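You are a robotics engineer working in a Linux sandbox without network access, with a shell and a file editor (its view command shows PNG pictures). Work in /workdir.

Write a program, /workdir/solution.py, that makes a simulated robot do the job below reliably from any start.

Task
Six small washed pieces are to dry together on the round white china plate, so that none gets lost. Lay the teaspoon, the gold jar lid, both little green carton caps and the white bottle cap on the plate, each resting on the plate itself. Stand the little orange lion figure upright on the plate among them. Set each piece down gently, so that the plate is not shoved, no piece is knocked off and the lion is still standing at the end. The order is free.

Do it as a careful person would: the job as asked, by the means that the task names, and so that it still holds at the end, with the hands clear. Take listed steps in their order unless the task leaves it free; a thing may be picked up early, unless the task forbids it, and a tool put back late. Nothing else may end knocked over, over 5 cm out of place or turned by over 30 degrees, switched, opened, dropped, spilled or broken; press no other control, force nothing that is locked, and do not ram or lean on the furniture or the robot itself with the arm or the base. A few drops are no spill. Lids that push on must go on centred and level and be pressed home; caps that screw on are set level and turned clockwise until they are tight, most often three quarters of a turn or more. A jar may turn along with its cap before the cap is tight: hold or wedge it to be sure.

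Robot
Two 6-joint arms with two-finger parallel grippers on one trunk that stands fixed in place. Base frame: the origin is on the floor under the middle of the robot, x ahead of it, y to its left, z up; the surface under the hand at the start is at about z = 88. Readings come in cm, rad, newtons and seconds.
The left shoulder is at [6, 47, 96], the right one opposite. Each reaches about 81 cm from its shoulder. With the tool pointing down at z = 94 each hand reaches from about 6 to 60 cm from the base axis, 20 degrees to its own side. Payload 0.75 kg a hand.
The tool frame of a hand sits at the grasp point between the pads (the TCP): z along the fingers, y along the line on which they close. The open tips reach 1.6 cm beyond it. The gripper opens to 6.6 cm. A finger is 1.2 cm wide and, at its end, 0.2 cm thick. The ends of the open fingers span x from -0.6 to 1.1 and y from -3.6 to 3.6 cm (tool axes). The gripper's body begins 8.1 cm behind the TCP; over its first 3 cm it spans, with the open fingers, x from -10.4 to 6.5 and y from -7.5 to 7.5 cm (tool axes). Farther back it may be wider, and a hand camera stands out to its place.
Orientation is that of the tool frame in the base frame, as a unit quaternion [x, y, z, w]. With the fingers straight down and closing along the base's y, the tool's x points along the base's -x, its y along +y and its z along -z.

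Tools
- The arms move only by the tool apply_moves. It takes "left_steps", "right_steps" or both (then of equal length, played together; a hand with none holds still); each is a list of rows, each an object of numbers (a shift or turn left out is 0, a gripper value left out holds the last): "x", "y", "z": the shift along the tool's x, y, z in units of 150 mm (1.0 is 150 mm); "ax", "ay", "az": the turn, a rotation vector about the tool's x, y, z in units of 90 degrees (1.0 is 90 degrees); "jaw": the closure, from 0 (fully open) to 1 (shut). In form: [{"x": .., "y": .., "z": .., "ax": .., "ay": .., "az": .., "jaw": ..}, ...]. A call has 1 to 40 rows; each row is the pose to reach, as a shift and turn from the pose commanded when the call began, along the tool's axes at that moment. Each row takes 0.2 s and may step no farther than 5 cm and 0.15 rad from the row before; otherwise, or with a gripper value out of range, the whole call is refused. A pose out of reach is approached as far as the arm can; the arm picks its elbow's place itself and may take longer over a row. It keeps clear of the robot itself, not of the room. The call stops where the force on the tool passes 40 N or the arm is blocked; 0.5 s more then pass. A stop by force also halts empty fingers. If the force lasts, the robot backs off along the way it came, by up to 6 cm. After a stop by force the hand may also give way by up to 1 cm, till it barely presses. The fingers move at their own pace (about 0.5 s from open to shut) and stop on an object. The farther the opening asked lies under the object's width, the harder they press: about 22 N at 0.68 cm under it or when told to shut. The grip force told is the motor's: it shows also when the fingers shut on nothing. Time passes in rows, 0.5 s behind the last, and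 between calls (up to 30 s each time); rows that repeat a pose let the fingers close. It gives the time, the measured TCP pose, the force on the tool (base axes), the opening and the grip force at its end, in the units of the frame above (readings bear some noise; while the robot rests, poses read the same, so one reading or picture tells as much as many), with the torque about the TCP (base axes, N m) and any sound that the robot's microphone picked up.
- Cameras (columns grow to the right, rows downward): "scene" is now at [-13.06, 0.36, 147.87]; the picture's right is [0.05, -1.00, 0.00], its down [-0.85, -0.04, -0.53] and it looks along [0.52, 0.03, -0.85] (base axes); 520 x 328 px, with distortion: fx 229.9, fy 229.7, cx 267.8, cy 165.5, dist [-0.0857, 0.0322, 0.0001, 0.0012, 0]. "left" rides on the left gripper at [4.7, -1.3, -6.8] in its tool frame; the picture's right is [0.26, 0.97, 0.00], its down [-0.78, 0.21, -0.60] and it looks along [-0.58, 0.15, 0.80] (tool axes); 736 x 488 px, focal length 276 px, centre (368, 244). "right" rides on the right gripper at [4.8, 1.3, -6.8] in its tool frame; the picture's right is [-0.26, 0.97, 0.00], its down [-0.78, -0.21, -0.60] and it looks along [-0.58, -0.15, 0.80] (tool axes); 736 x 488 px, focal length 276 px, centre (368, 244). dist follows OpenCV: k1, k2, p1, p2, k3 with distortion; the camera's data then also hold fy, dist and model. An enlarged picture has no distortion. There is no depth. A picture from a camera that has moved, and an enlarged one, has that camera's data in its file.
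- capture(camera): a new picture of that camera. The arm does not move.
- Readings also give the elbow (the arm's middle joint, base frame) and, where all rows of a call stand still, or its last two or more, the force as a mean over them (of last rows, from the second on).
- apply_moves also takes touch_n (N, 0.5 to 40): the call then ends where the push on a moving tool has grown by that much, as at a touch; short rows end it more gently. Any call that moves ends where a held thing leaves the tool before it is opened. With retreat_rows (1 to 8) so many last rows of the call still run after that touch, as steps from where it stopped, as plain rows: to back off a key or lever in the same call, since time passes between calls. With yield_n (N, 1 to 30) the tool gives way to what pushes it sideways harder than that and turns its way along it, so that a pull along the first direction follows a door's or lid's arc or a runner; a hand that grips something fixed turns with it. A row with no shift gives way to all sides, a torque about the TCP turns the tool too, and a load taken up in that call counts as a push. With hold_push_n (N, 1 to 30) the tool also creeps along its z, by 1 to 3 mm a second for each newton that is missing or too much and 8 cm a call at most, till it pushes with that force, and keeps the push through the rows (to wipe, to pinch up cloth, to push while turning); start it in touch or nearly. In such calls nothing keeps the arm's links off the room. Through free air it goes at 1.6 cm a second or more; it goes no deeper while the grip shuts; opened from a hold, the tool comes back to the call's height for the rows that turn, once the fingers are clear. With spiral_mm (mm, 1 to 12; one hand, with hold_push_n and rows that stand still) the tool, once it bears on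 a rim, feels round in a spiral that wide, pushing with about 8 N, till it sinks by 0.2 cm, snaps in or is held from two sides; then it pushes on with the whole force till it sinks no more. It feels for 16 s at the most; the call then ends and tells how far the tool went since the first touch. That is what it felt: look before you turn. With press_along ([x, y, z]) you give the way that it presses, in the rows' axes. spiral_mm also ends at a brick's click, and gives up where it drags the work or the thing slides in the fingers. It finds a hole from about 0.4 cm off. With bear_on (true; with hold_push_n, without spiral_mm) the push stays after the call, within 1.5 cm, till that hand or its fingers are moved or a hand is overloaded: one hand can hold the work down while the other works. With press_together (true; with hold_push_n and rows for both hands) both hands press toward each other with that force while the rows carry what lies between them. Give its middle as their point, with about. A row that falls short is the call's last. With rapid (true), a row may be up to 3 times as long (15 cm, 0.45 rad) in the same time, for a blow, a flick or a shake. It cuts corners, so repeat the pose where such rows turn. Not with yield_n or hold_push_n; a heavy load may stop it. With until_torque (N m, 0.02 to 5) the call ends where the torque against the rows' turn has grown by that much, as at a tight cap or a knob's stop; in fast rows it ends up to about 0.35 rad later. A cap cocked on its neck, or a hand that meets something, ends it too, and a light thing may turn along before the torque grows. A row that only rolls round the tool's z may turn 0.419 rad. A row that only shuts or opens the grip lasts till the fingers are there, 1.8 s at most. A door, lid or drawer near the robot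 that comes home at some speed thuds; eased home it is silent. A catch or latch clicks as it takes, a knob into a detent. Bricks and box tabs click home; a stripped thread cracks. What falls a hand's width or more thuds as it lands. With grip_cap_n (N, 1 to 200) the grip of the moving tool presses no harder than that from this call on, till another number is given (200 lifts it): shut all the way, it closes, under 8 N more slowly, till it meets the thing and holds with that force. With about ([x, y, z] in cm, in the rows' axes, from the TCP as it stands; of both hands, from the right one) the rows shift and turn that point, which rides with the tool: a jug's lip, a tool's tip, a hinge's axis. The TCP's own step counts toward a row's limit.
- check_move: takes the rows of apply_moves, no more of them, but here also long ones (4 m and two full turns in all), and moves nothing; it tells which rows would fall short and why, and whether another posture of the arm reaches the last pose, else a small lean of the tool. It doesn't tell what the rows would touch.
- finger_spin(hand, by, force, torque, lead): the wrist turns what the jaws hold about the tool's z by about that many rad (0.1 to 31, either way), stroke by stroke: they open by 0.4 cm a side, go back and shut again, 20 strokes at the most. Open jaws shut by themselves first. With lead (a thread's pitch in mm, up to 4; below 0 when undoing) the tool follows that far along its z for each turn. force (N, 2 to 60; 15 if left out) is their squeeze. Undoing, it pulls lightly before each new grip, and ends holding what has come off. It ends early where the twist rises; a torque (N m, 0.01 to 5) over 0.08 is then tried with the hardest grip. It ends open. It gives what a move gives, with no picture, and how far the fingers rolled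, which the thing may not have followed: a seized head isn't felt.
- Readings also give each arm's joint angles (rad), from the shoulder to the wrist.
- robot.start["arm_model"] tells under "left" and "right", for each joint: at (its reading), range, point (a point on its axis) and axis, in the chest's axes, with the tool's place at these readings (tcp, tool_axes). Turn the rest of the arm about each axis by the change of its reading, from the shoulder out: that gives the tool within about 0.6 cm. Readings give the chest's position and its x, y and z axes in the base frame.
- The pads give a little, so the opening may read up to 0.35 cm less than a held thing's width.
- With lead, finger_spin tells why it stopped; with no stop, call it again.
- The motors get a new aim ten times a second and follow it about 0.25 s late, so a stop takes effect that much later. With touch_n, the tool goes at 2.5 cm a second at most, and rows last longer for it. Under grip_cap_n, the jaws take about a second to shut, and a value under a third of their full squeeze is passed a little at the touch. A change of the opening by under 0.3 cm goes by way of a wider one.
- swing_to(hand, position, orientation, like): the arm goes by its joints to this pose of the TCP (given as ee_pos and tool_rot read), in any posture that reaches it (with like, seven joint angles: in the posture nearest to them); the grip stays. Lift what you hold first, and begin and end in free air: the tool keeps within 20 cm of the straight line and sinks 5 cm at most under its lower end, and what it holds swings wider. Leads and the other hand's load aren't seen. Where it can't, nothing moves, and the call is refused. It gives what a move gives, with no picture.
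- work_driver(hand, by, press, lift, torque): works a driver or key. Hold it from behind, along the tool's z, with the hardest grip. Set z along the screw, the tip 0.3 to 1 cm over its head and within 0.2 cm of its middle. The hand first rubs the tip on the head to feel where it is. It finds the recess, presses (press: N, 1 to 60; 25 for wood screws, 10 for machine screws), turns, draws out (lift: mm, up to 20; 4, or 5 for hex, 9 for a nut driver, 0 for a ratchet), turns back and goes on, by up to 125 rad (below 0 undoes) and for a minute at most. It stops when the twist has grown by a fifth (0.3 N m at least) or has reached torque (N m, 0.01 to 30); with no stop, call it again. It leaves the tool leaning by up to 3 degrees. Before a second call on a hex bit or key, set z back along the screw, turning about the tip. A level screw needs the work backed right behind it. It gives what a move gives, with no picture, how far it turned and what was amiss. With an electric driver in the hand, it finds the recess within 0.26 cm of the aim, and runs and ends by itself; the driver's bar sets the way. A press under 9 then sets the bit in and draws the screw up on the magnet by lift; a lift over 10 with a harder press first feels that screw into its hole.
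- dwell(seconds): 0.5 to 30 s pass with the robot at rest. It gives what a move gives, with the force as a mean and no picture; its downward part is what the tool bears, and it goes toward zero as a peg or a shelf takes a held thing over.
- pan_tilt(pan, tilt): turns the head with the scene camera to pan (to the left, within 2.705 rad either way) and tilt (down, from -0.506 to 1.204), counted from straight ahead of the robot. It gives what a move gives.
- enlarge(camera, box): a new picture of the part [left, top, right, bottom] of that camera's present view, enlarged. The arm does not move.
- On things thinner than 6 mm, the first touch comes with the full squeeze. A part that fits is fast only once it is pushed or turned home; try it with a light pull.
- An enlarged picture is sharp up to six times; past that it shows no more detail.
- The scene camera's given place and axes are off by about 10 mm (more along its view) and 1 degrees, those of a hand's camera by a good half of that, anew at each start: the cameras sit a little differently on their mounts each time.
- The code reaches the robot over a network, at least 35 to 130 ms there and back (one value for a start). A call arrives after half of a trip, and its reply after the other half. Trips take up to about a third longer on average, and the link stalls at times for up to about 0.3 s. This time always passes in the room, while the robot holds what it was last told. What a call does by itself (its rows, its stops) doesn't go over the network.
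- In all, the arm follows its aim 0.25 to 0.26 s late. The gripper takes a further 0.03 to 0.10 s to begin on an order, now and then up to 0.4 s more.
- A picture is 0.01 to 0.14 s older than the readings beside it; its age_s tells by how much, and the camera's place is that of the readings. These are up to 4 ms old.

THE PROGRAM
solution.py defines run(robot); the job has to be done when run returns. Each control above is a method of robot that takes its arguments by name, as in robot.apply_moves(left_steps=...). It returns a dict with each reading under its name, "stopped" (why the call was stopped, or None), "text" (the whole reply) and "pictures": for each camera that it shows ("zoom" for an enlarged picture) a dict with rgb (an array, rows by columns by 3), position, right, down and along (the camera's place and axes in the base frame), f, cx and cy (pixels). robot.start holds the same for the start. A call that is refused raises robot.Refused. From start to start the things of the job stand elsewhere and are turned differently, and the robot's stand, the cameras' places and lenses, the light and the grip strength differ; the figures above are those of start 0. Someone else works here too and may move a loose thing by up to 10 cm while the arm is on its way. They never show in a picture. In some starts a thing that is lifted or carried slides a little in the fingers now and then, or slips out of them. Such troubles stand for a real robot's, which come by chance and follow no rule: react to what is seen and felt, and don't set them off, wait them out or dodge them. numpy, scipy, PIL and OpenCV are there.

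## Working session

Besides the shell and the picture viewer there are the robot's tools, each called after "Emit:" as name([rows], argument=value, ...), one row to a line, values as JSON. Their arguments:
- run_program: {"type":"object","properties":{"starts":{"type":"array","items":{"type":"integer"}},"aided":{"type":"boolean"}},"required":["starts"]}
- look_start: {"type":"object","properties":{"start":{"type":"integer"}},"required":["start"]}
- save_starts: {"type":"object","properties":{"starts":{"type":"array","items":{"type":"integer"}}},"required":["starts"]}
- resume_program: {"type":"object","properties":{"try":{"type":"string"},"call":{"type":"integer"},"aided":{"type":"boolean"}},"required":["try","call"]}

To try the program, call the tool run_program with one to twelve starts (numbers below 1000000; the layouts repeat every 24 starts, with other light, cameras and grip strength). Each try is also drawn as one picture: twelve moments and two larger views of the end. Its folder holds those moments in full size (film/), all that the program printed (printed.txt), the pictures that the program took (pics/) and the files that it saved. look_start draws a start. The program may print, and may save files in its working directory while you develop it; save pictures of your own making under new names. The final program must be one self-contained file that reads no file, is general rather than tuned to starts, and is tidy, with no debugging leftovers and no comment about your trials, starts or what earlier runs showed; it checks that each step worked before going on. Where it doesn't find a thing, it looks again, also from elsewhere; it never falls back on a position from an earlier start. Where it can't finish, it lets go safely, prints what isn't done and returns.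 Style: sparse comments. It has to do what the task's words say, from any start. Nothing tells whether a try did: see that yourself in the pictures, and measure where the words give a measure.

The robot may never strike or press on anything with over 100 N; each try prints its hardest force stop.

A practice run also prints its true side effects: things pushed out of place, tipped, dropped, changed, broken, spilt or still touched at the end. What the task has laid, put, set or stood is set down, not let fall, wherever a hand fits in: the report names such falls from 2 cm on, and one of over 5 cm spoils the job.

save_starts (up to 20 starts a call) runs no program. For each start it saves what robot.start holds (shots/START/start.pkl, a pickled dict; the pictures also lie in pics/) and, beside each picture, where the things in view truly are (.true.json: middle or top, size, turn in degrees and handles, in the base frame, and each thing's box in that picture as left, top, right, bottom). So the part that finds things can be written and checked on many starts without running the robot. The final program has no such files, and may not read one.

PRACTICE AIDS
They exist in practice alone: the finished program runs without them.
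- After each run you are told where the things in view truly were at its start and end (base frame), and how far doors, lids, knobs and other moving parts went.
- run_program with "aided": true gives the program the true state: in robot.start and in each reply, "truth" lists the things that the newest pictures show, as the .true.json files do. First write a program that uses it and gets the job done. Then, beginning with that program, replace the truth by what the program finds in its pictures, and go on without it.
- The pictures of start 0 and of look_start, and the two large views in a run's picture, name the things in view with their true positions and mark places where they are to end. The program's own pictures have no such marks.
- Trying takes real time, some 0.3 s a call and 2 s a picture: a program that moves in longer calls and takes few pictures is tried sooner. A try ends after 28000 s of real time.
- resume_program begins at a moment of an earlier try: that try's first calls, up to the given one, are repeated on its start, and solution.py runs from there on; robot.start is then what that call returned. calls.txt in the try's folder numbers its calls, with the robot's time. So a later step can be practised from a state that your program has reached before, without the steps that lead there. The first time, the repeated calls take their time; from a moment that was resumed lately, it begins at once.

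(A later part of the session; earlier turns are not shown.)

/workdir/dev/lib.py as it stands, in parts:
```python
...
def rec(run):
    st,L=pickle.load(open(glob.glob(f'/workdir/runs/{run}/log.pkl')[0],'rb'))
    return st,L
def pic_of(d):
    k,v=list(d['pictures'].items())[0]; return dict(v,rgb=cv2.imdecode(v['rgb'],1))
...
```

```bash
cd /workdir; cat src/g_job.py dev/lib.py dev/tail.py dev/build.py; ls runs shots
```

```text
class Job:
    def __init__(self, robot):
        self.robot = robot
        self.head = HeadEye()
        self.arms = [Arm(robot, side) for side in ("left", "right")]
        self.plate, self.tall, self.pieces, self.tiles = None, [], [], []

    def things(self, but=None):
        return [t for t in [self.plate] + self.tall + self.pieces if t is not None and t is not but]

    def aim_head(self, pan, tilt):
        self.robot.pan_tilt(pan=pan, tilt=tilt)
        self.view = Shot(self.robot.capture(camera="scene")["pictures"]["scene"], self.head)

    def zoom(self, x, y, top):
        uv = self.view.project(box(x, y, (COUNTER, top), (2, 2, 2)))
        middle = (uv.min(0) + uv.max(0)) / 2
        half = (np.ptp(uv, axis=0) / self.view.size).max() * self.view.size / 2
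        frame = np.r_[np.maximum(middle - half, 0), np.minimum(middle + half, self.view.size)]
        return Shot(self.robot.enlarge(camera="scene", box=frame.tolist())["pictures"]["zoom"], self.head)

    def head_tiles(self):
        return [self.zoom((21, 70), (y - 20, y + 20), COUNTER + 2) for y in (28, 0, -27)]

    def recognise(self, shots):
        self.plate = next(iter(find(shots, PLATE, 1)), None)
        self.pieces = []
        for kind, count in PIECES.items():
            self.pieces += find(shots, kind, count, self.plate, self.tall)
        return self.plate is not None and len(self.pieces) == sum(PIECES.values())

    def survey(self):
        self.tall = tall_things(self.zoom((24, 70), (-38, 42), COUNTER + 27))
        self.tiles = self.head_tiles()
        self.recognise(self.tiles)
        dev('survey', self)  # dev

    def calibration_views(self, arm):
        near = min((t for t in self.pieces + [self.plate] if t.kind in (GREEN, WHITE, GOLD, PLATE)),
                   key=lambda t: abs(arm.distance(t.pos) - 42))
        middle = (near.pos + self.plate.pos) / 2
        views = []
        for aim, twist, lean, z, back in ((near.pos, 0, 0, 107, 2), (middle, 0.9, 0, 104, 3), (middle, -0.9, 0, 104, 3),
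                                          (middle, -1.1, 0.5, 102, 9), (self.plate.pos, 0, 0.55, 99, 6),
                                          (middle, 1.1, 0.5, 102, 9), (near.pos, 0, 0, 99, 0)):
            heading = arm.radial(aim) + twist * arm.sign
            pose = arm.drawn_in(np.r_[(aim - back * flat(heading))[:2], z, heading, lean], REACH - 2)
            while clearance(hand_points(OPEN), [pose], columns(self.tall)) < 4:
                pose[0] -= 1
            self.travel(arm, pose, hand_points(OPEN), self.tall)
            views.append((arm.q, arm.picture()))
        self.park(arm)
        arm.eye.learn_mount(views)
        return [arm.eye.shot(picture, q, OPEN) for q, picture in views]

    def calibrate(self):
        before = [t for t in self.pieces + [self.plate] if t.kind in (GREEN, WHITE, GOLD, PLATE)]
        shots = [shot for arm in self.arms for shot in self.calibration_views(arm)]
        self.survey()
        still = [t for t in before if any(u.kind is t.kind and apart(u.pos, t.pos) < 0.4 for u in self.things())]
        misfit = calibrate(shots + self.tiles, still)
        dev('calibrated', self, list(misfit.values()), len(still))  # dev
        self.view.update()
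        self.recognise(self.tiles)

    def travel(self, arm, pose, points, things):
        cost, poses = route(arm, arm.pose, pose, points, columns(things))
        if cost > 1000:
            raise Trouble(f"no clear way for the {arm.side} arm")
        arm.glide(*poses)

    def park(self, arm):
        if tip_height(arm.pose) < TRAVEL - 0.5:
            arm.glide(arm.drawn_in(at_height(arm.pose, TRAVEL)), pace=1.5)
        arm.glide(*route(arm, arm.pose, arm.home, hand_points(OPEN), columns(self.tall))[1])
        if arm.lost_track:
            arm.go_home()

    def on_plate(self, piece):
        discs = piece.discs()
        return (np.hypot(*(discs[:, :2] - self.plate.pos[:2]).T) + discs[:, 2]).max() < 9.9

    def done(self, piece):
        return self.on_plate(piece)

    def likely_arm(self, piece):
        slack = 1.5 if piece.kind in (SPOON, LION) else 4.5
        efforts = [max(arm.distance(piece.pos), arm.distance(self.plate.pos) - slack) for arm in self.arms]
        if min(efforts) > 67:
            efforts = [arm.distance(self.plate.pos) for arm in self.arms]
        return self.arms[int(np.argmin(efforts))]

    def goal_for(self, piece, arm):
        placed = [t for t in self.pieces if t is not piece and self.done(t)]
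        waiting = [piece] + [t for t in self.pieces if t is not piece and t not in placed]
        return arrange(self.plate, placed, waiting, [arm] + [self.likely_arm(t) for t in waiting[1:]])[0]

    def bare(self, thing):
        """Whether there is plain, free counter under and around a thing."""
        X = np.vstack([np.r_[x, y, COUNTER] + lathe([(0.5 * r, 0), (r + 1.5, 0), (r + 3, 0)], 10)
                       for x, y, r in thing.discs()])
        return all(gap_between(thing, t) > 3 for t in self.things()) and any(
            shot.sample(shot.rgb, shot.project(X)[None]).min() > 0.4 for shot in self.tiles)

    def plan_relay(self, piece):
        """A move to a spot on the counter from which the arm nearer to the plate can go on."""
        second = min(self.arms, key=lambda arm: arm.distance(self.plate.pos))
        yaws = np.arange(8) * np.pi / 4 if piece.kind is SPOON else [0.0]
        spots = [Thing(piece.kind, np.array([x, y, COUNTER], float), rot(yaw * UP))
                 for x in range(28, 56, 3) for y in range(-24, 28, 3) for yaw in yaws]
        for first in sorted(self.arms, key=lambda arm: arm is second):
            spots.sort(key=lambda s: max(first.distance(s.pos), second.distance(s.pos), 54)
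                       + 0.1 * apart(s.pos, piece.pos) + 4 * abs(np.sin(s.yaw() - second.radial(s.pos))))
            for spot in itertools.islice(filter(self.bare, spots), 12):
                plan = plan_transfer(first, piece, spot, self.things(but=piece))
                if plan:
                    return plan
        return None

    def next_plan(self):
        for piece in (t for t in self.pieces if not self.done(t)):
            for arm in sorted(self.arms, key=lambda arm: arm is not self.likely_arm(piece)):
                if arm.distance(piece.pos) < 70:
                    plan = plan_transfer(arm, piece, self.goal_for(piece, arm), self.things(but=piece))
                    if plan:
                        return plan
            plan = self.plan_relay(piece)
            if plan:
                return plan
        return None

    def sight(self, arm, piece, spans):
        turn = (1e-3, 1e-3, 0.15 if piece.kind in (SPOON, LION) else 1e-3)
        seen = refit(piece, [arm.look()], turn=turn, spans=spans)
        dev('sight', piece, seen)  # dev
        if seen.score < 0.45:
            raise Trouble(f"the {piece.kind.name} is not where it was")
        return seen

    def pick(self, plan):
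        arm, piece, kind = plan.arm, plan.piece, plan.piece.kind
        floor = piece.pos[2]

        def aim():
            turned = wrap(piece.yaw() - plan.piece.yaw()) if kind is SPOON else 0.0
            return grasp_pose(piece, plan.heading + turned, plan.lean, floor)

        arm.jaw = 1 - plan.gap / OPEN
        self.travel(arm, arm.drawn_in(at_height(aim(), TRAVEL + 0.5)), hand_points(plan.gap), self.things())
        piece = self.sight(arm, piece, (0.9, 0.5, 0.25, 0.1))
        margin = min(0.25, (plan.gap - kind.width) / 6)
        for _ in range(3):
            arm.settle(arm.drawn_in(at_height(aim(), floor + kind.height + 0.7), REACH + 0.8), margin, 0.35)
            piece = self.sight(arm, piece, (0.4, 0.2, 0.1))
            if abs((aim()[:3] - arm.where()[0]) @ tool(aim()[3])[:, 1]) < 1.5 * margin:
                break
        arm.glide(raised(aim(), 0.35), pace=0.8)
        arm.sink(arm.where()[0][2] - aim()[2], max(0.1, arm.where()[0][2] - aim()[2]))
        dev('grasp', aim()[:3] - arm.where()[0], aim())  # dev
        if arm.where()[0][2] > aim()[2] + 0.45:
            raise Trouble(f"the fingers don't get round the {kind.name}")
        arm.set_gap(0, grip_cap_n=25)
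        dev('gap', arm.gap)  # dev
        p, R = arm.where()
        arm.held = Thing(kind, R.T @ (piece.pos - p) * [1, 0, 1], R.T @ piece.R)
        self.check_grip(arm)

    def check_grip(self, arm):
        kind = arm.held.kind
        if not 0.6 * kind.width - 0.3 < arm.gap < kind.width + 0.7:
            arm.held = None
            raise Trouble(f"the {kind.name} is not in the fingers")

    def carried(self, arm, pose=None):
        p, R = arm.where() if pose is None else (pose[:3], tool(*pose[3:]))
        return Thing(arm.held.kind, p + R @ arm.held.pos, R @ arm.held.R)

    def see_load(self, arm, shot):
        """Measure how the piece lies in the fingers."""
        p, R = shot.hand
        load = Thing(arm.held.kind, p + R @ arm.held.pos, R @ arm.held.R)
        turn = (0.15, 0.15, 0.15 if load.kind in (SPOON, LION) else 1e-3)
        seen = refit(load, [shot], (0.4, 0.4, 0.4), turn, (0.8, 0.4, 0.2, 0.1))
        dev('load', load, seen)  # dev
        if seen.score > 0.6:
            arm.held = Thing(load.kind, R.T @ (seen.pos - p), R.T @ seen.R)

    def placing_pose(self, arm, goal):
        """The clearest pose that has the held piece level and just touching at its goal."""
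        up, kind = arm.held.R[:, 2], goal.kind
        lean = float(np.clip(np.arctan2(-up[0], -up[2]), -0.3, 0.8))
        headings = around(arm, goal)
        if kind is SPOON:
            headings = [goal.yaw() - bearing(tool(0, lean) @ arm.held.R[:, 0]) + turn for turn in (0, -0.1, 0.1)]
        obstacles = columns(t for t in self.things() if t.kind is not PLATE)
        points, options = hand_points(min(OPEN, kind.width + 1.0)), []
        for heading in headings:
            R = tool(heading, lean)
            piece = Thing(kind, goal.pos.copy(), R @ arm.held.R)
            piece.pos[2] = touching_height(piece, self.plate)
            pose = np.r_[piece.pos - R @ arm.held.pos, heading, lean]
            room = clearance(points, [pose, arm.drawn_in(raised(pose, 4))], obstacles)
            cost = (0.3 * wrap(heading - arm.radial(pose)) ** 2 + 2 * max(0.0, 1.2 - room) ** 2
                    + 20 * max(0.0, 0.1 - room) + 2 * max(0.0, arm.overreach(raised(pose, 1.0))[0]))
            options.append((cost + 0.3 * (kind is SPOON) * abs(heading - headings[0]), arm.drawn_in(pose, REACH + 0.7)))
        return min(options, key=lambda o: o[0])[1]

    def carry(self, arm, pose):
        """Take the held piece to above a pose, as low as the things on the way allow."""
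        held = arm.held
        body = np.vstack([held.pos + (lathe([(r, 0), (0, 0)], 10) + [x, 0, 0]) @ held.R.T for x, r in held.kind.discs])
        points, ways = np.vstack([hand_points(arm.gap), body]), []
        for height in (3.4, 4.4):
            start, end = (arm.drawn_in(raised(p, COUNTER + height - self.carried(arm, p).pos[2]), REACH + 0.5)
                          for p in (arm.pose, pose))
            cost, poses = route(arm, start, end, points, columns(self.things()))
            ways.append((cost + 3 * height, [start] + poses))
        poses = min(ways, key=lambda way: way[0])[1]
        arm.glide(poses[0], pace=1.0)
        self.check_grip(arm)
        arm.glide(*poses[1:], pace=2.0)
        self.check_grip(arm)

    def put(self, arm, goal):
        self.carry(arm, self.placing_pose(arm, goal))
        shot = arm.look()
        self.see_load(arm, shot)
        plate = refit(self.plate, [shot])
        dev('plate', self.plate, plate)  # dev
        pose = self.placing_pose(arm, goal)
        arm.settle(raised(pose, 1.5), 0.2, 0.4, 2)
        arm.glide(raised(pose, 0.5), pace=0.6)
        touched = arm.sink(arm.where()[0][2] - pose[2] + 0.7, 0.17)
        dev('put', touched, pose[:3] - arm.where()[0], self.carried(arm), self.plate)  # dev
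        self.let_go(arm)

    def let_go(self, arm):
        arm.relax()
        arm.set_gap(arm.gap + 1.3)
        arm.held = None

    def transfer(self, plan):
        dev('plan', plan)  # dev
        arm = plan.arm
        try:
            self.pick(plan)
            self.pieces.remove(plan.piece)
            self.put(arm, plan.goal)
        except Trouble as trouble:
            print(trouble)
            self.let_go(arm)
        self.park(arm)

    def run(self):
        for arm in self.arms:
            arm.go_home()
        self.aim_head(0.0, 0.8)
        self.survey()
        self.calibrate()
        for _ in range(12):
            plan = self.next_plan()
            if plan is None:
                break
            self.transfer(plan)
            self.survey()


def run(robot):
    Job(robot).run()
import glob,pickle,json,sys,time
for _f in sorted(glob.glob('/workdir/src/[a-z]_*.py')): exec(compile(open(_f).read(),_f,'exec'))
from an import load,montage
np.set_printoptions(precision=2,suppress=True,linewidth=200)
def show(shot,pts=(),col=(255,0,0),im=None):
    im=np.clip(shot.rgb*200,0,255).astype(np.uint8) if im is None else im
    for u in pts:
        if abs(u).max()<3000: cv2.circle(im,(int(round(u[0])),int(round(u[1]))),0,col,-1)
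    return im
def kind_of(t):
    n=t['name']
    return {'side plate':'plate','washing-up liquid cap':'white','teaspoon':'spoon','lion straw topper':'lion','kitchen roll':'roll','spray bottle':'bottle'}.get(n) or (('gold' if t['size'][0]>5 else 'green') if n=='lid' else None)
exec(open('/workdir/dev/tail.py').read().split('class _Rec')[0])
cv2.setNumThreads(1)
def rec(run):
    st,L=pickle.load(open(glob.glob(f'/workdir/runs/{run}/log.pkl')[0],'rb'))
    return st,L
def pic_of(d):
    k,v=list(d['pictures'].items())[0]; return dict(v,rgb=cv2.imdecode(v['rgb'],1))
class End(BaseException): pass
class Fake:
    Refused=RuntimeError
    def __init__(s,run,stop=None):
        s.start,s.L=rec(run); s.i=0; s.stop=stop or len(s.L)
    def __getattr__(s,name):
        def call(**kw):
            if s.i>=s.stop: raise End
            n,k,d=s.L[s.i]; s.i+=1; _LOG.append(0)
            if n!=name: print('diverged at',s.i,n,name); raise End
            return dict(d,pictures={k:dict(v,rgb=cv2.imdecode(v['rgb'],1)) for k,v in d['pictures'].items()})
        return call
def replay(run,stop=None):
    _LOG.clear(); _OUT.clear(); j=Job(Fake(run,stop))
    try: j.run()
    except End: pass
    return j
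def lags(run):
    st,L=rec(run); out=[]; ch={h:Chain(st['arm_model'][h],np.array(st['chest position'])) for h in('left','right')}; cmd={}; last={}
    for i,(n,kw,d) in enumerate(L):
        if n=='swing_to':
            h=kw['hand']; cmd[h]=np.array(kw['position']),Rotation.from_quat(kw['orientation']).as_matrix(); last[h]=np.array(d[h+'_joint angles'])[JOINTS]
        if n=='apply_moves':
            h='left' if 'left_steps' in kw else 'right'; rows=kw[h+'_steps']; r=rows[-1]; p,R=cmd[h]; q=np.array(d[h+'_joint angles'])[JOINTS]
            o0=ch[h].inverse(p,R,last[h]); cmd[h]=p+R@np.array([r['x'],r['y'],r['z']])*15,R@rot(np.array([r['ax'],r['ay'],r['az']])*np.pi/2)
            o=ch[h].inverse(*cmd[h],q); out.append((i+1,h,len(rows),q-last[h],o-o0,q-o,apart(ch[h].forward(q)[3][4],ch[h].shoulder),d)); last[h]=q
    return out


import pickle, time, traceback
_LOG, _OUT = [], []
np.set_printoptions(precision=2, suppress=True, linewidth=250)
def _fmt(v):
    if isinstance(v, Thing):
        return '<%s %.2f,%.2f,%.2f yaw%.0f tilt%.0f s%.2f>' % (v.kind.name.split()[0][:5], *v.pos, np.degrees(v.yaw()), np.degrees(np.arccos(min(1, v.R[2, 2]))), v.score)
    if isinstance(v, Job): return ' '.join(_fmt(t) for t in v.things())
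    if isinstance(v, Plan): return '%s %s -> %s twist %.2f lean %.2f gap %.1f cost %.2f' % (v.arm.side, _fmt(v.piece), _fmt(v.goal), wrap(v.heading - v.arm.radial(v.piece.pos)), v.lean, v.gap, v.cost)
    if isinstance(v, (float, np.floating)): return '%.2f' % v
    if isinstance(v, (list, tuple)): return '[' + ' '.join(map(_fmt, v)) + ']'
    return str(v).replace('\n', '')
def dev(*a):
    _OUT.append('%3d ' % len(_LOG) + ' '.join(map(_fmt, a)))
class _Rec:
    def __init__(s, robot):
        s.robot, s.start, s.Refused = robot, robot.start, robot.Refused
    def __getattr__(s, name):
        def call(**kw):
            r = getattr(s.robot, name)(**kw)
            d = dict(r); d['pictures'] = {k: dict(v, rgb=cv2.imencode('.png', v['rgb'])[1]) for k, v in (r.get('pictures') or {}).items()}
            _LOG.append((name, kw, d))
            return r
        return call
_run = run
def run(robot):
    t0 = time.process_time()
    try:
        _run(_Rec(robot))
    except Exception:
        print(traceback.format_exc()[-900:])
    print('calls', len(_LOG), 'cpu %.0f' % (time.process_time() - t0))
    pickle.dump((dict(robot.start), _LOG), open('log.pkl', 'wb'))
    open('dev.txt', 'w').write('\n'.join(_OUT) + '\n')
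import glob,sys,re
s=''.join(open(f).read() for f in sorted(glob.glob('/workdir/src/[a-z]_*.py')))
if 'final' in sys.argv: s=''.join(l for l in s.splitlines(True) if not l.rstrip().endswith('# dev'))
else:
    for f in sys.argv[1:]: s+=open(f).read()
    s+=open('/workdir/dev/tail.py').read()
compile(s,'solution.py','exec'); open('/workdir/solution.py','w').write(s); print(len(s.splitlines()),'lines')
runs:
003_start13
004_start0
005_start0
005_start1
005_start2
006_start2
007_start12
007_start19
007_start7
007_start9
008_start7
008_start9

shots:
0
1
10
11
12
13
14
15
16
17
18
19
2
20
21
22
23
3
4
5
6
7
8
9
```

View /workdir/start0/pics/000_scene.png

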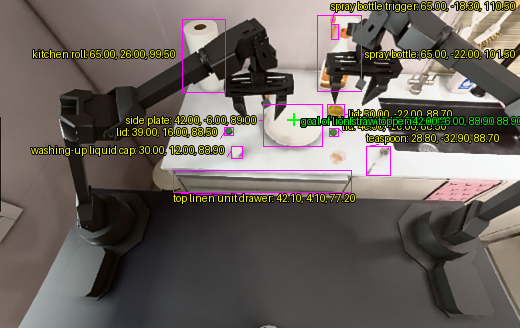

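```bash
cd /workdir; ls runs/008_start7 runs/008_start7/film; cat runs/008_start7/printed.txt; grep -v -e glide -e sink runs/008_start7/dev.txt | cut -c1-220; cat dev/t9.py dev/t11.py dev/lay.py; cd dev; python lay.py
```

```text
runs/008_start7:
calls.txt
dev.txt
film
film.png
log.pkl
pics
printed.txt
solution.py

runs/008_start7/film:
00_0s.png
01_24s.png
02_56s.png
03_75s.png
04_101s.png
05_132s.png
06_161s.png
07_202s.png
08_244s.png
09_299s.png
10_383s.png
11_428s.png
the white bottle cap is not where it was
the white bottle cap is not where it was
the white bottle cap is not where it was
the white bottle cap is not where it was
the white bottle cap is not where it was
the white bottle cap is not where it was
the white bottle cap is not where it was
the white bottle cap is not where it was
calls 223 cpu 83
  8 survey <plate 50.34,0.83,88.00 yaw-0 tilt0 s0.48> <kitch 63.75,25.25,88.00 yaw0 tilt0 s0.92> <spray 65.15,-22.65,88.00 yaw90 tilt0 s0.00> <gold 50.28,-21.64,88.00 yaw0 tilt0 s0.94> <teasp 34.40,-30.00,88.00 yaw20 til
 42 survey <plate 50.34,0.83,88.00 yaw-0 tilt0 s0.47> <kitch 63.75,25.25,88.00 yaw0 tilt0 s0.92> <spray 65.15,-22.65,88.00 yaw90 tilt0 s0.00> <gold 50.28,-21.64,88.00 yaw0 tilt0 s0.94> <teasp 34.40,-30.00,88.00 yaw20 til
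 42 calibrated <plate 50.34,0.83,88.00 yaw-0 tilt0 s0.47> <kitch 63.75,25.25,88.00 yaw0 tilt0 s0.92> <spray 65.15,-22.65,88.00 yaw90 tilt0 s0.00> <gold 50.28,-21.64,88.00 yaw0 tilt0 s0.94> <teasp 34.40,-30.00,88.00 yaw20
 42 plan right <gold 50.46,-21.73,88.00 yaw0 tilt0 s0.96> -> <gold 46.76,-0.57,89.26 yaw30 tilt0 s0.00> twist 0.00 lean 0.40 gap 6.6 cost 0.80
 44 sight <gold 50.46,-21.73,88.00 yaw0 tilt0 s0.96> <gold 50.46,-21.77,88.00 yaw-0 tilt0 s0.81>
 46 sight <gold 50.46,-21.77,88.00 yaw-0 tilt0 s0.81> <gold 50.47,-21.76,88.00 yaw-0 tilt0 s0.86>
 48 grasp [ 0.02 -0.    0.04] [ 50.25 -21.88  90.     0.52   0.4 ]
 49 gap 6.00
 52 load <gold 46.77,-0.50,91.28 yaw19 tilt0 s0.00> <gold 46.72,-0.57,91.40 yaw19 tilt1 s0.94>
 52 plate <plate 50.26,0.98,88.00 yaw0 tilt0 s1.00> <plate 50.29,0.99,88.00 yaw0 tilt0 s0.73>
 58 put True [-0.09 -0.05 -0.02] <gold 46.85,-0.53,89.29 yaw19 tilt1 s0.00> <plate 50.26,0.98,88.00 yaw0 tilt0 s1.00>
 66 survey <plate 50.25,0.98,88.00 yaw0 tilt0 s1.00> <kitch 65.25,26.25,88.00 yaw0 tilt0 s0.93> <spray 65.76,-22.83,88.00 yaw90 tilt0 s0.00> <gold 46.78,-0.27,88.90 yaw0 tilt0 s0.88> <teasp 33.80,-30.40,88.00 yaw20 tilt0
 66 plan right <teasp 33.80,-30.40,88.00 yaw20 tilt0 s1.00> -> <teasp 52.68,-2.34,89.50 yaw34 tilt0 s0.00> twist -0.19 lean 0.50 gap 2.6 cost 1.18
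 68 sight <teasp 33.80,-30.40,88.00 yaw20 tilt0 s1.00> <teasp 34.84,-30.23,88.00 yaw21 tilt0 s0.61>
 70 sight <teasp 34.84,-30.23,88.00 yaw21 tilt0 s0.61> <teasp 34.83,-30.25,88.00 yaw21 tilt0 s0.55>
 72 grasp [0.04 0.03 0.07] [ 33.98 -30.58  89.99   0.37   0.5 ]
 73 gap 0.52
 76 load <teasp 52.62,-2.40,90.86 yaw40 tilt1 s0.00> <teasp 52.69,-2.45,90.60 yaw39 tilt4 s0.76>
 76 plate <plate 50.25,0.98,88.00 yaw0 tilt0 s1.00> <plate 50.25,0.98,88.00 yaw0 tilt0 s0.00>
 84 put False [-0.1   0.02  0.82] <teasp 52.77,-2.35,88.74 yaw40 tilt2 s0.00> <plate 50.25,0.98,88.00 yaw0 tilt0 s1.00>
 92 survey <plate 50.25,0.98,88.00 yaw0 tilt0 s1.00> <kitch 65.25,26.25,88.00 yaw0 tilt0 s0.93> <spray 65.76,-22.83,88.00 yaw90 tilt0 s0.00> <gold 46.78,-0.27,88.90 yaw0 tilt0 s0.88> <teasp 51.64,-2.37,88.90 yaw40 tilt0 
 92 plan left <green 39.31,16.25,88.00 yaw-0 tilt0 s1.00> -> <green 45.88,5.47,89.44 yaw-21 tilt0 s0.00> twist -0.30 lean 0.15 gap 4.6 cost 0.36
 94 sight <green 39.31,16.25,88.00 yaw-0 tilt0 s1.00> <green 39.24,16.24,88.00 yaw0 tilt0 s0.95>
 96 sight <green 39.24,16.24,88.00 yaw0 tilt0 s0.95> <green 39.22,16.21,88.00 yaw0 tilt0 s0.96>
 98 grasp [ 0.07 -0.01  0.07] [39.21 16.22 89.94 -1.05  0.15]
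 99 gap 2.61
102 load <green 45.99,5.68,91.35 yaw-3 tilt0 s0.00> <green 45.98,5.68,91.36 yaw-3 tilt1 s0.98>
102 plate <plate 50.25,0.98,88.00 yaw0 tilt0 s1.00> <plate 50.25,0.94,88.00 yaw-0 tilt0 s0.82>
107 put True [-0.1   0.09  0.06] <green 45.99,5.37,89.38 yaw14 tilt1 s0.00> <plate 50.25,0.98,88.00 yaw0 tilt0 s1.00>
115 survey <plate 50.24,0.98,88.00 yaw0 tilt0 s1.00> <kitch 65.25,26.25,88.00 yaw0 tilt0 s0.93> <spray 65.76,-22.83,88.00 yaw90 tilt0 s0.00> <gold 46.78,-0.27,88.90 yaw0 tilt0 s0.86> <teasp 51.64,-2.37,88.90 yaw40 tilt0 
115 plan right <green 40.43,-19.79,88.00 yaw0 tilt0 s1.00> -> <green 44.61,-4.66,89.83 yaw-41 tilt0 s0.00> twist 0.00 lean 0.15 gap 4.6 cost 1.86
117 sight <green 40.43,-19.79,88.00 yaw0 tilt0 s1.00> <green 40.45,-19.77,88.00 yaw-0 tilt0 s0.98>
119 sight <green 40.45,-19.77,88.00 yaw-0 tilt0 s0.98> <green 40.44,-19.76,88.00 yaw-0 tilt0 s0.99>
121 grasp [-0.01  0.   -0.06] [ 40.43 -19.77  89.94   0.67   0.15]
122 gap 2.61
125 load <green 44.71,-4.63,92.42 yaw43 tilt0 s0.00> <green 44.71,-4.64,92.55 yaw43 tilt1 s0.97>
125 plate <plate 50.24,0.98,88.00 yaw0 tilt0 s1.00> <plate 50.29,0.97,88.00 yaw-0 tilt0 s0.80>
132 put False [-0.07  0.07  0.52] <green 44.69,-4.73,89.31 yaw9 tilt0 s0.00> <plate 50.24,0.98,88.00 yaw0 tilt0 s1.00>
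140 survey <plate 50.24,0.97,88.00 yaw0 tilt0 s1.00> <kitch 65.25,26.25,88.00 yaw0 tilt0 s0.93> <spray 65.76,-22.83,88.00 yaw90 tilt0 s0.00> <gold 46.79,-0.24,88.90 yaw0 tilt0 s0.84> <teasp 51.44,-2.37,88.90 yaw40 tilt0 
140 plan left <white 30.32,12.20,88.00 yaw-0 tilt0 s1.00> -> <white 49.35,8.02,89.73 yaw6 tilt0 s0.00> twist 0.00 lean 0.30 gap 5.4 cost 0.84
142 sight <white 30.32,12.20,88.00 yaw-0 tilt0 s1.00> <white 30.32,12.15,88.00 yaw0 tilt0 s0.89>
145 sight <white 30.32,12.15,88.00 yaw0 tilt0 s0.89> <white 30.32,12.16,88.00 yaw0 tilt0 s0.37>
153 survey <plate 50.24,0.97,88.00 yaw0 tilt0 s1.00> <kitch 65.25,26.25,88.00 yaw0 tilt0 s0.93> <spray 65.76,-22.83,88.00 yaw90 tilt0 s0.00> <gold 46.79,-0.24,88.90 yaw0 tilt0 s0.86> <teasp 51.44,-2.37,88.90 yaw40 tilt0 
153 plan left <white 30.33,12.20,88.00 yaw-0 tilt0 s1.00> -> <white 49.36,8.03,89.73 yaw30 tilt0 s0.00> twist 0.00 lean 0.30 gap 5.4 cost 0.84
155 sight <white 30.33,12.20,88.00 yaw-0 tilt0 s1.00> <white 30.18,12.28,88.00 yaw-0 tilt0 s0.36>
162 survey <plate 50.24,0.97,88.00 yaw0 tilt0 s1.00> <kitch 65.25,26.25,88.00 yaw0 tilt0 s0.93> <spray 65.76,-22.83,88.00 yaw90 tilt0 s0.00> <gold 46.80,-0.23,88.90 yaw0 tilt0 s0.84> <teasp 51.44,-2.37,88.90 yaw40 tilt0 
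162 plan left <white 30.32,12.20,88.00 yaw-0 tilt0 s1.00> -> <white 49.36,8.03,89.73 yaw25 tilt0 s0.00> twist 0.00 lean 0.30 gap 5.4 cost 0.84
164 sight <white 30.32,12.20,88.00 yaw-0 tilt0 s1.00> <white 30.18,12.32,88.00 yaw-0 tilt0 s0.38>
171 survey <plate 50.24,0.97,88.00 yaw0 tilt0 s1.00> <kitch 65.25,26.25,88.00 yaw0 tilt0 s0.93> <spray 65.76,-22.83,88.00 yaw90 tilt0 s0.00> <gold 46.79,-0.24,88.90 yaw0 tilt0 s0.86> <teasp 51.44,-2.37,88.90 yaw40 tilt0 
171 plan left <white 30.32,12.20,88.00 yaw-0 tilt0 s1.00> -> <white 49.36,8.03,89.73 yaw30 tilt0 s0.00> twist 0.00 lean 0.30 gap 5.4 cost 0.84
173 sight <white 30.32,12.20,88.00 yaw-0 tilt0 s1.00> <white 30.30,12.18,88.00 yaw-0 tilt0 s0.89>
176 sight <white 30.30,12.18,88.00 yaw-0 tilt0 s0.89> <white 30.30,12.14,88.00 yaw-0 tilt0 s0.37>
184 survey <plate 50.24,0.97,88.00 yaw0 tilt0 s1.00> <kitch 65.25,26.25,88.00 yaw0 tilt0 s0.93> <spray 65.76,-22.83,88.00 yaw90 tilt0 s0.00> <gold 46.80,-0.24,88.90 yaw0 tilt0 s0.86> <teasp 51.44,-2.37,88.90 yaw40 tilt0 
184 plan left <white 30.32,12.20,88.00 yaw-0 tilt0 s1.00> -> <white 49.36,8.03,89.73 yaw30 tilt0 s0.00> twist 0.00 lean 0.30 gap 5.4 cost 0.84
186 sight <white 30.32,12.20,88.00 yaw-0 tilt0 s1.00> <white 30.29,12.19,88.00 yaw0 tilt0 s0.60>
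188 sight <white 30.29,12.19,88.00 yaw0 tilt0 s0.60> <white 30.34,12.09,88.00 yaw0 tilt0 s0.42>
196 survey <plate 50.24,0.97,88.00 yaw0 tilt0 s1.00> <kitch 65.25,26.25,88.00 yaw0 tilt0 s0.93> <spray 65.76,-22.83,88.00 yaw90 tilt0 s0.00> <gold 46.78,-0.24,88.90 yaw0 tilt0 s0.82> <teasp 51.44,-2.37,88.90 yaw40 tilt0 
196 plan left <white 30.32,12.20,88.00 yaw-0 tilt0 s1.00> -> <white 49.36,8.03,89.73 yaw30 tilt0 s0.00> twist 0.00 lean 0.30 gap 5.4 cost 0.84
198 sight <white 30.32,12.20,88.00 yaw-0 tilt0 s1.00> <white 30.19,12.31,88.00 yaw0 tilt0 s0.40>
205 survey <plate 50.24,0.97,88.00 yaw0 tilt0 s1.00> <kitch 65.25,26.25,88.00 yaw0 tilt0 s0.93> <spray 65.76,-22.83,88.00 yaw90 tilt0 s0.00> <gold 46.79,-0.24,88.90 yaw0 tilt0 s0.84> <teasp 51.44,-2.37,88.90 yaw40 tilt0 
205 plan left <white 30.32,12.20,88.00 yaw-0 tilt0 s1.00> -> <white 49.35,8.03,89.73 yaw6 tilt0 s0.00> twist 0.00 lean 0.30 gap 5.4 cost 0.84
207 sight <white 30.32,12.20,88.00 yaw-0 tilt0 s1.00> <white 30.15,12.34,88.00 yaw0 tilt0 s0.30>
214 survey <plate 50.24,0.97,88.00 yaw0 tilt0 s1.00> <kitch 65.25,26.25,88.00 yaw0 tilt0 s0.93> <spray 65.76,-22.83,88.00 yaw90 tilt0 s0.00> <gold 46.79,-0.24,88.90 yaw0 tilt0 s0.84> <teasp 51.44,-2.37,88.90 yaw40 tilt0 
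214 plan left <white 30.32,12.20,88.00 yaw-0 tilt0 s1.00> -> <white 49.36,8.03,89.73 yaw30 tilt0 s0.00> twist 0.00 lean 0.30 gap 5.4 cost 0.84
216 sight <white 30.32,12.20,88.00 yaw-0 tilt0 s1.00> <white 30.19,12.30,88.00 yaw0 tilt0 s0.36>
223 survey <plate 50.24,0.97,88.00 yaw0 tilt0 s1.00> <kitch 65.25,26.25,88.00 yaw0 tilt0 s0.93> <spray 65.76,-22.83,88.00 yaw90 tilt0 s0.00> <gold 46.79,-0.24,88.90 yaw0 tilt0 s0.84> <teasp 51.44,-2.37,88.90 yaw40 tilt0 
from lib import *
def report(found,T):
    o=''
    for t in found:
        k={PLATE:'plate',GOLD:'gold',GREEN:'green',WHITE:'white',SPOON:'spoon',LION:'lion',ROLL:'roll',BOTTLE:'bottle'}[t.kind]
        c=[u for u in T if kind_of(u)==k]
        if not c: o+=f' {k} ?({t.pos[0]:.0f},{t.pos[1]:.0f})'; continue
        u=min(c,key=lambda u:apart(u['centre'],t.pos)); d=t.pos[:2]-u['centre'][:2]
        o+=f' {k[:3]} {d[0]:.1f},{d[1]:.1f} s{t.score:.2f}'+(f" a{np.degrees(wrap(t.yaw()-np.radians(u['yaw']))):.0f}" if k in('lion','spoon') else '')+' |'
    return o
def survey(over,tiles):
    tall=tall_things(over); pl=find(tiles,PLATE,1); out=tall+pl
    for k,n in PIECES.items(): out+=find(tiles,k,n+1,pl[0] if pl else None,tall)
    return out
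if __name__=='__main__':
  for s in(7,9,12,19):
    L=load(f'007_start{s}'); eye=HeadEye(); t0=time.time()
    f=survey(Shot(L[1]['pic'],eye),[Shot(e['pic'],eye) for e in L[2:5]])
    print(s,'%.1fs'%(time.time()-t0),report(f,L[1]['truth']))
from lib import *
exec(open('tail.py').read())
class R: pass
for s in (0,3,10,11,13,17,22,23):
    r=R(); r.start=pickle.load(open(f'/workdir/shots/{s}/start.pkl','rb')); j=Job(r); T={}
    for f in glob.glob(f'/workdir/shots/{s}/pics/*.true.json'):
        d=json.load(open(f)); d=d if isinstance(d,list) else d.get('things',d)
        for t in d: T[(t['name'],round(t['centre'][1]))]=t
    K=dict(plate=PLATE,gold=GOLD,spoon=SPOON,green=GREEN,white=WHITE,lion=LION,roll=ROLL,bottle=BOTTLE)
    A=[Thing(K[k],np.r_[t['centre'][:2],88.],rot(UP*np.radians(t['yaw']))) for k in K for t in T.values() if kind_of(t)==k]
    j.plate=A[0]; j.tall=[t for t in A if t.kind in(ROLL,BOTTLE)]; j.pieces=[t for t in A if t.kind in PIECES]
    j.bare=lambda th: all(gap_between(th,t)>3 for t in j.things()) and th.discs()[:,0].min()>29
    print(s,_fmt(j.plate))
    for _ in range(12):
        t0=time.time(); p=j.next_plan()
        if p is None: break
        print('  %.1fs %s %s r%.1f,%.1f twist %.1f lean %.2f cost %.2f'%(time.time()-t0,p.arm.side,p.piece.kind.name[:5],*(p.goal.pos-j.plate.pos)[:2],wrap(p.heading-p.arm.radial(p.piece.pos)),p.lean,p.cost)); j.pieces[j.pieces.index(p.piece)]=p.goal
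    print('  left:',[t.kind.name for t in j.pieces if not j.done(t)],'mingap %.2f'%min(gap_between(a,b) for a,b in itertools.combinations(j.pieces,2)))
import json,glob,numpy as np
for s in range(24):
    T={}
    for f in glob.glob(f'/workdir/shots/{s}/pics/*.true.json'):
        d=json.load(open(f)); d=d if isinstance(d,list) else d.get('things',d)
        for t in d: T[(t['name'],round(t['centre'][1]))]=t
    o=f'{s:2d}'
    for n in('side plate','lion straw topper','teaspoon','gold','kitchen roll'):
        c=[t for k,t in T.items() if k[0]==n or (n=='gold' and k[0]=='lid' and t['size'][0]>5)]
        if not c: o+=' | '+n[:4]+' ?'; continue
        t=c[0]; x,y=t['centre'][:2]
        o+=f" | {n[:4]} {x:.0f},{y:.0f}"
        if n in('side plate','lion straw topper'): o+=f" L{np.hypot(x-6,y-47):.0f}"
        if n in('side plate','teaspoon','gold'): o+=f" R{np.hypot(x-6,y+47):.0f}"
        if n in('teaspoon','lion straw topper'): o+=f" y{t['yaw']:.0f}"
    print(o)
 0 | side 42,-6 L64 R55 | lion 57,4 L67 y34 | teas 29,-33 R27 y-41 | gold 50,-22 R51 | kitc 65,26
 1 | side 41,1 L58 R59 | lion 59,11 L64 y-115 | teas 29,-22 R34 y-99 | gold 50,-17 R53 | kitc 65,31
 2 | side 45,-6 L66 R56 | lion 57,14 L61 y-25 | teas 42,-29 R40 y9 | gold 55,-22 R55 | kitc ?
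 3 | side 49,9 L57 R70 | lion 51,40 L46 y82 | teas 31,-18 R38 y110 | gold 50,-12 R56 | kitc 65,36
 4 | side 32,2 L52 R56 | lion 58,22 L58 y-163 | teas 32,-23 R36 y-110 | gold 50,-17 R53 | kitc 65,31
 5 | side 47,0 L62 R62 | lion 51,24 L50 y7 | teas 35,-22 R39 y-2 | gold 50,-17 R53 | kitc 65,31
 6 | side 51,-2 L66 R63 | lion 45,21 L47 y156 | teas 42,-32 R39 y93 | gold 50,-22 R51 | kitc 65,26
 7 | side 50,1 L64 R65 | lion 39,22 L41 y29 | teas 34,-31 R32 y20 | gold 50,-22 R51 | kitc 65,26
 8 | side 47,5 L59 R67 | lion 49,30 L46 y-122 | teas 36,-29 R35 y116 | gold 50,-17 R53 | kitc 65,31
 9 | side 41,5 L54 R63 | lion 37,35 L34 y-29 | teas 39,-21 R42 y158 | gold 50,-12 R56 | kitc 65,36
10 | side 55,2 L66 R69 | lion 52,22 L52 y99 | teas 36,-16 R43 y-73 | gold 55,-17 R57 | kitc ?
11 | side 55,10 L61 R75 | lion 45,38 L41 y134 | teas 37,-23 R39 y-36 | gold 50,-12 R56 | kitc 65,36
12 | side 47,0 L62 R63 | lion 38,27 L38 y-85 | teas 33,-25 R35 y53 | gold 50,-17 R53 | kitc 65,31
13 | side 54,3 L65 R69 | lion 36,10 L47 y-24 | teas 42,-34 R38 y-1 | gold 50,-22 R51 | kitc 65,26
14 | side 42,5 L55 R64 | lion 52,25 L51 y-38 | teas 33,-23 R36 y-156 | gold 50,-12 R56 | kitc 65,36
15 | side 38,1 L56 R58 | lion 47,25 L46 y-53 | teas 28,-29 R28 y97 | gold 50,-17 R53 | kitc 65,31
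16 | side 36,3 L53 R58 | lion 59,11 L64 y-20 | teas 27,-27 R29 y-96 | gold 50,-17 R53 | kitc 65,31
17 | side 50,-6 L69 R60 | lion 58,8 L64 y54 | teas 41,-34 R38 y74 | gold 50,-22 R51 | kitc 65,26
18 | side 43,4 L57 R63 | lion 60,14 L63 y-61 | teas 32,-23 R35 y-116 | gold 50,-17 R53 | kitc 65,31
19 | side 45,4 L58 R64 | lion 36,26 L37 y-108 | teas 31,-26 R33 y42 | gold 50,-17 R53 | kitc 65,31
20 | side 40,0 L58 R58 | lion 54,27 L52 y101 | teas 37,-24 R38 y-124 | gold 50,-17 R53 | kitc 65,31
21 | side 45,7 L56 R66 | lion 59,17 L61 y-94 | teas 32,-29 R31 y-50 | gold 50,-17 R53 | kitc 65,31
22 | side 45,-4 L64 R58 | lion 56,27 L54 y66 | teas 30,-25 R32 y-55 | gold 50,-22 R51 | kitc 65,26
23 | side 47,6 L58 R67 | lion 62,19 L63 y-107 | teas 39,-25 R39 y-34 | gold 50,-17 R53 | kitc 65,31
```

```bash
cd /workdir/dev; cat an.py; cat > t14.py <<'E'
from lib import *
st,L=rec('008_start7')
ims=[pic_of(d)['rgb'] for n,k,d in L if d['pictures']]
idx=[i for i,(n,k,d) in enumerate(L) if d['pictures']]
print([(i,L[i][0],list(L[i][2]['pictures'])[0],pic_of(L[i][2])['rgb'].shape) for i in idx[:8]])
sel=[3,4,5,6,7,138]
im=[cv2.resize(pic_of(L[i][2])['rgb'],(640,404)) for i in sel]
cv2.imwrite('m1.png',np.vstack([np.hstack(im[0:2]),np.hstack(im[2:4]),np.hstack(im[4:6])])[...,::-1])
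E
python t14.py
```

```text
import pickle,numpy as np,cv2,glob,sys
from PIL import Image
from scipy.spatial.transform import Rotation as Rt
np.set_printoptions(precision=2,suppress=True,linewidth=200)
def load(d): return pickle.load(open(f'/workdir/runs/{d}/log.pkl','rb'))
def montage(ims,cols,name,scale=1.0,labels=None):
    ims=[cv2.resize(np.ascontiguousarray(i),None,fx=scale,fy=scale,interpolation=cv2.INTER_AREA) if scale!=1 else np.ascontiguousarray(i).copy() for i in ims]
    h=max(i.shape[0] for i in ims); w=max(i.shape[1] for i in ims)
    rows=-(-len(ims)//cols)
    W=np.zeros((h*rows,w*cols,3),np.uint8)
    for k,i in enumerate(ims):
        if i.ndim==2: i=np.dstack([i]*3)
        if labels: cv2.putText(i,str(labels[k]),(3,14),0,0.5,(255,0,255),1)
        W[h*(k//cols):h*(k//cols)+i.shape[0],w*(k%cols):w*(k%cols)+i.shape[1]]=i
    Image.fromarray(W).save('/workdir/'+name)
from scipy.optimize import least_squares
def model(t):
    c=np.array(t['centre']); a=np.linspace(0,2*np.pi,72,endpoint=False)
    ring=lambda r,z: np.stack([c[0]+r*np.cos(a),c[1]+r*np.sin(a),0*a+z],1)
    z0,z1=t.get('foot_top_z',(0,0))
    if t['name']=='side plate': return np.vstack([ring(9.92,z1-0.08),ring(5,z0)])
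    if t['name']=='lid' or t['name'].startswith('washing'):
        r=t['size'][0]/2
        return np.vstack([ring(r,z0),ring(r,z1-0.1),ring(r-0.1,z1)])
def camR(p): return np.stack([p['right'],p['down'],p['along']],1)
def pnp_boxes(e):
    p=e['pic']; C=np.array(p['position']); R=Rt.from_matrix(camR(p)).as_matrix()
    obs=[(model(t),np.array(t['box'],float)) for t in e['truth'] if 'box' in t and model(t) is not None]
    H,W=p['rgb'].shape[:2]
    def res(x):
        Rr=Rt.from_rotvec(x[:3]).as_matrix()@R; o=[]
        for M,b in obs:
            d=(M-C-x[3:])@Rr; uv=d[:,:2]/d[:,2:]*p['f']+[p['cx'],p['cy']]
            bb=np.r_[uv.min(0),uv.max(0)]
            ok=(b>0)&(b<[W,H,W,H])
            if not ok.all(): continue
            o+=list(bb-b)
        return np.array(o)
    if len(res(np.zeros(6)))<12: return None
    r=least_squares(res,np.zeros(6),loss='soft_l1')
    cov=np.linalg.inv(r.jac.T@r.jac)*0.16
    return Rt.from_rotvec(r.x[:3]).as_matrix(),C+r.x[3:],np.sqrt(np.mean(r.fun**2)),len(r.fun),np.sqrt(np.diag(cov))
[(3, 'capture', 'scene', (328, 520, 3)), (4, 'enlarge', 'zoom', (327, 520, 3)), (5, 'enlarge', 'zoom', (327, 520, 3)), (6, 'enlarge', 'zoom', (327, 520, 3)), (7, 'enlarge', 'zoom', (327, 520, 3)), (9, 'capture', 'left', (488, 736, 3)), (11, 'capture', 'left', (488, 736, 3)), (13, 'capture', 'left', (488, 736, 3))]
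```

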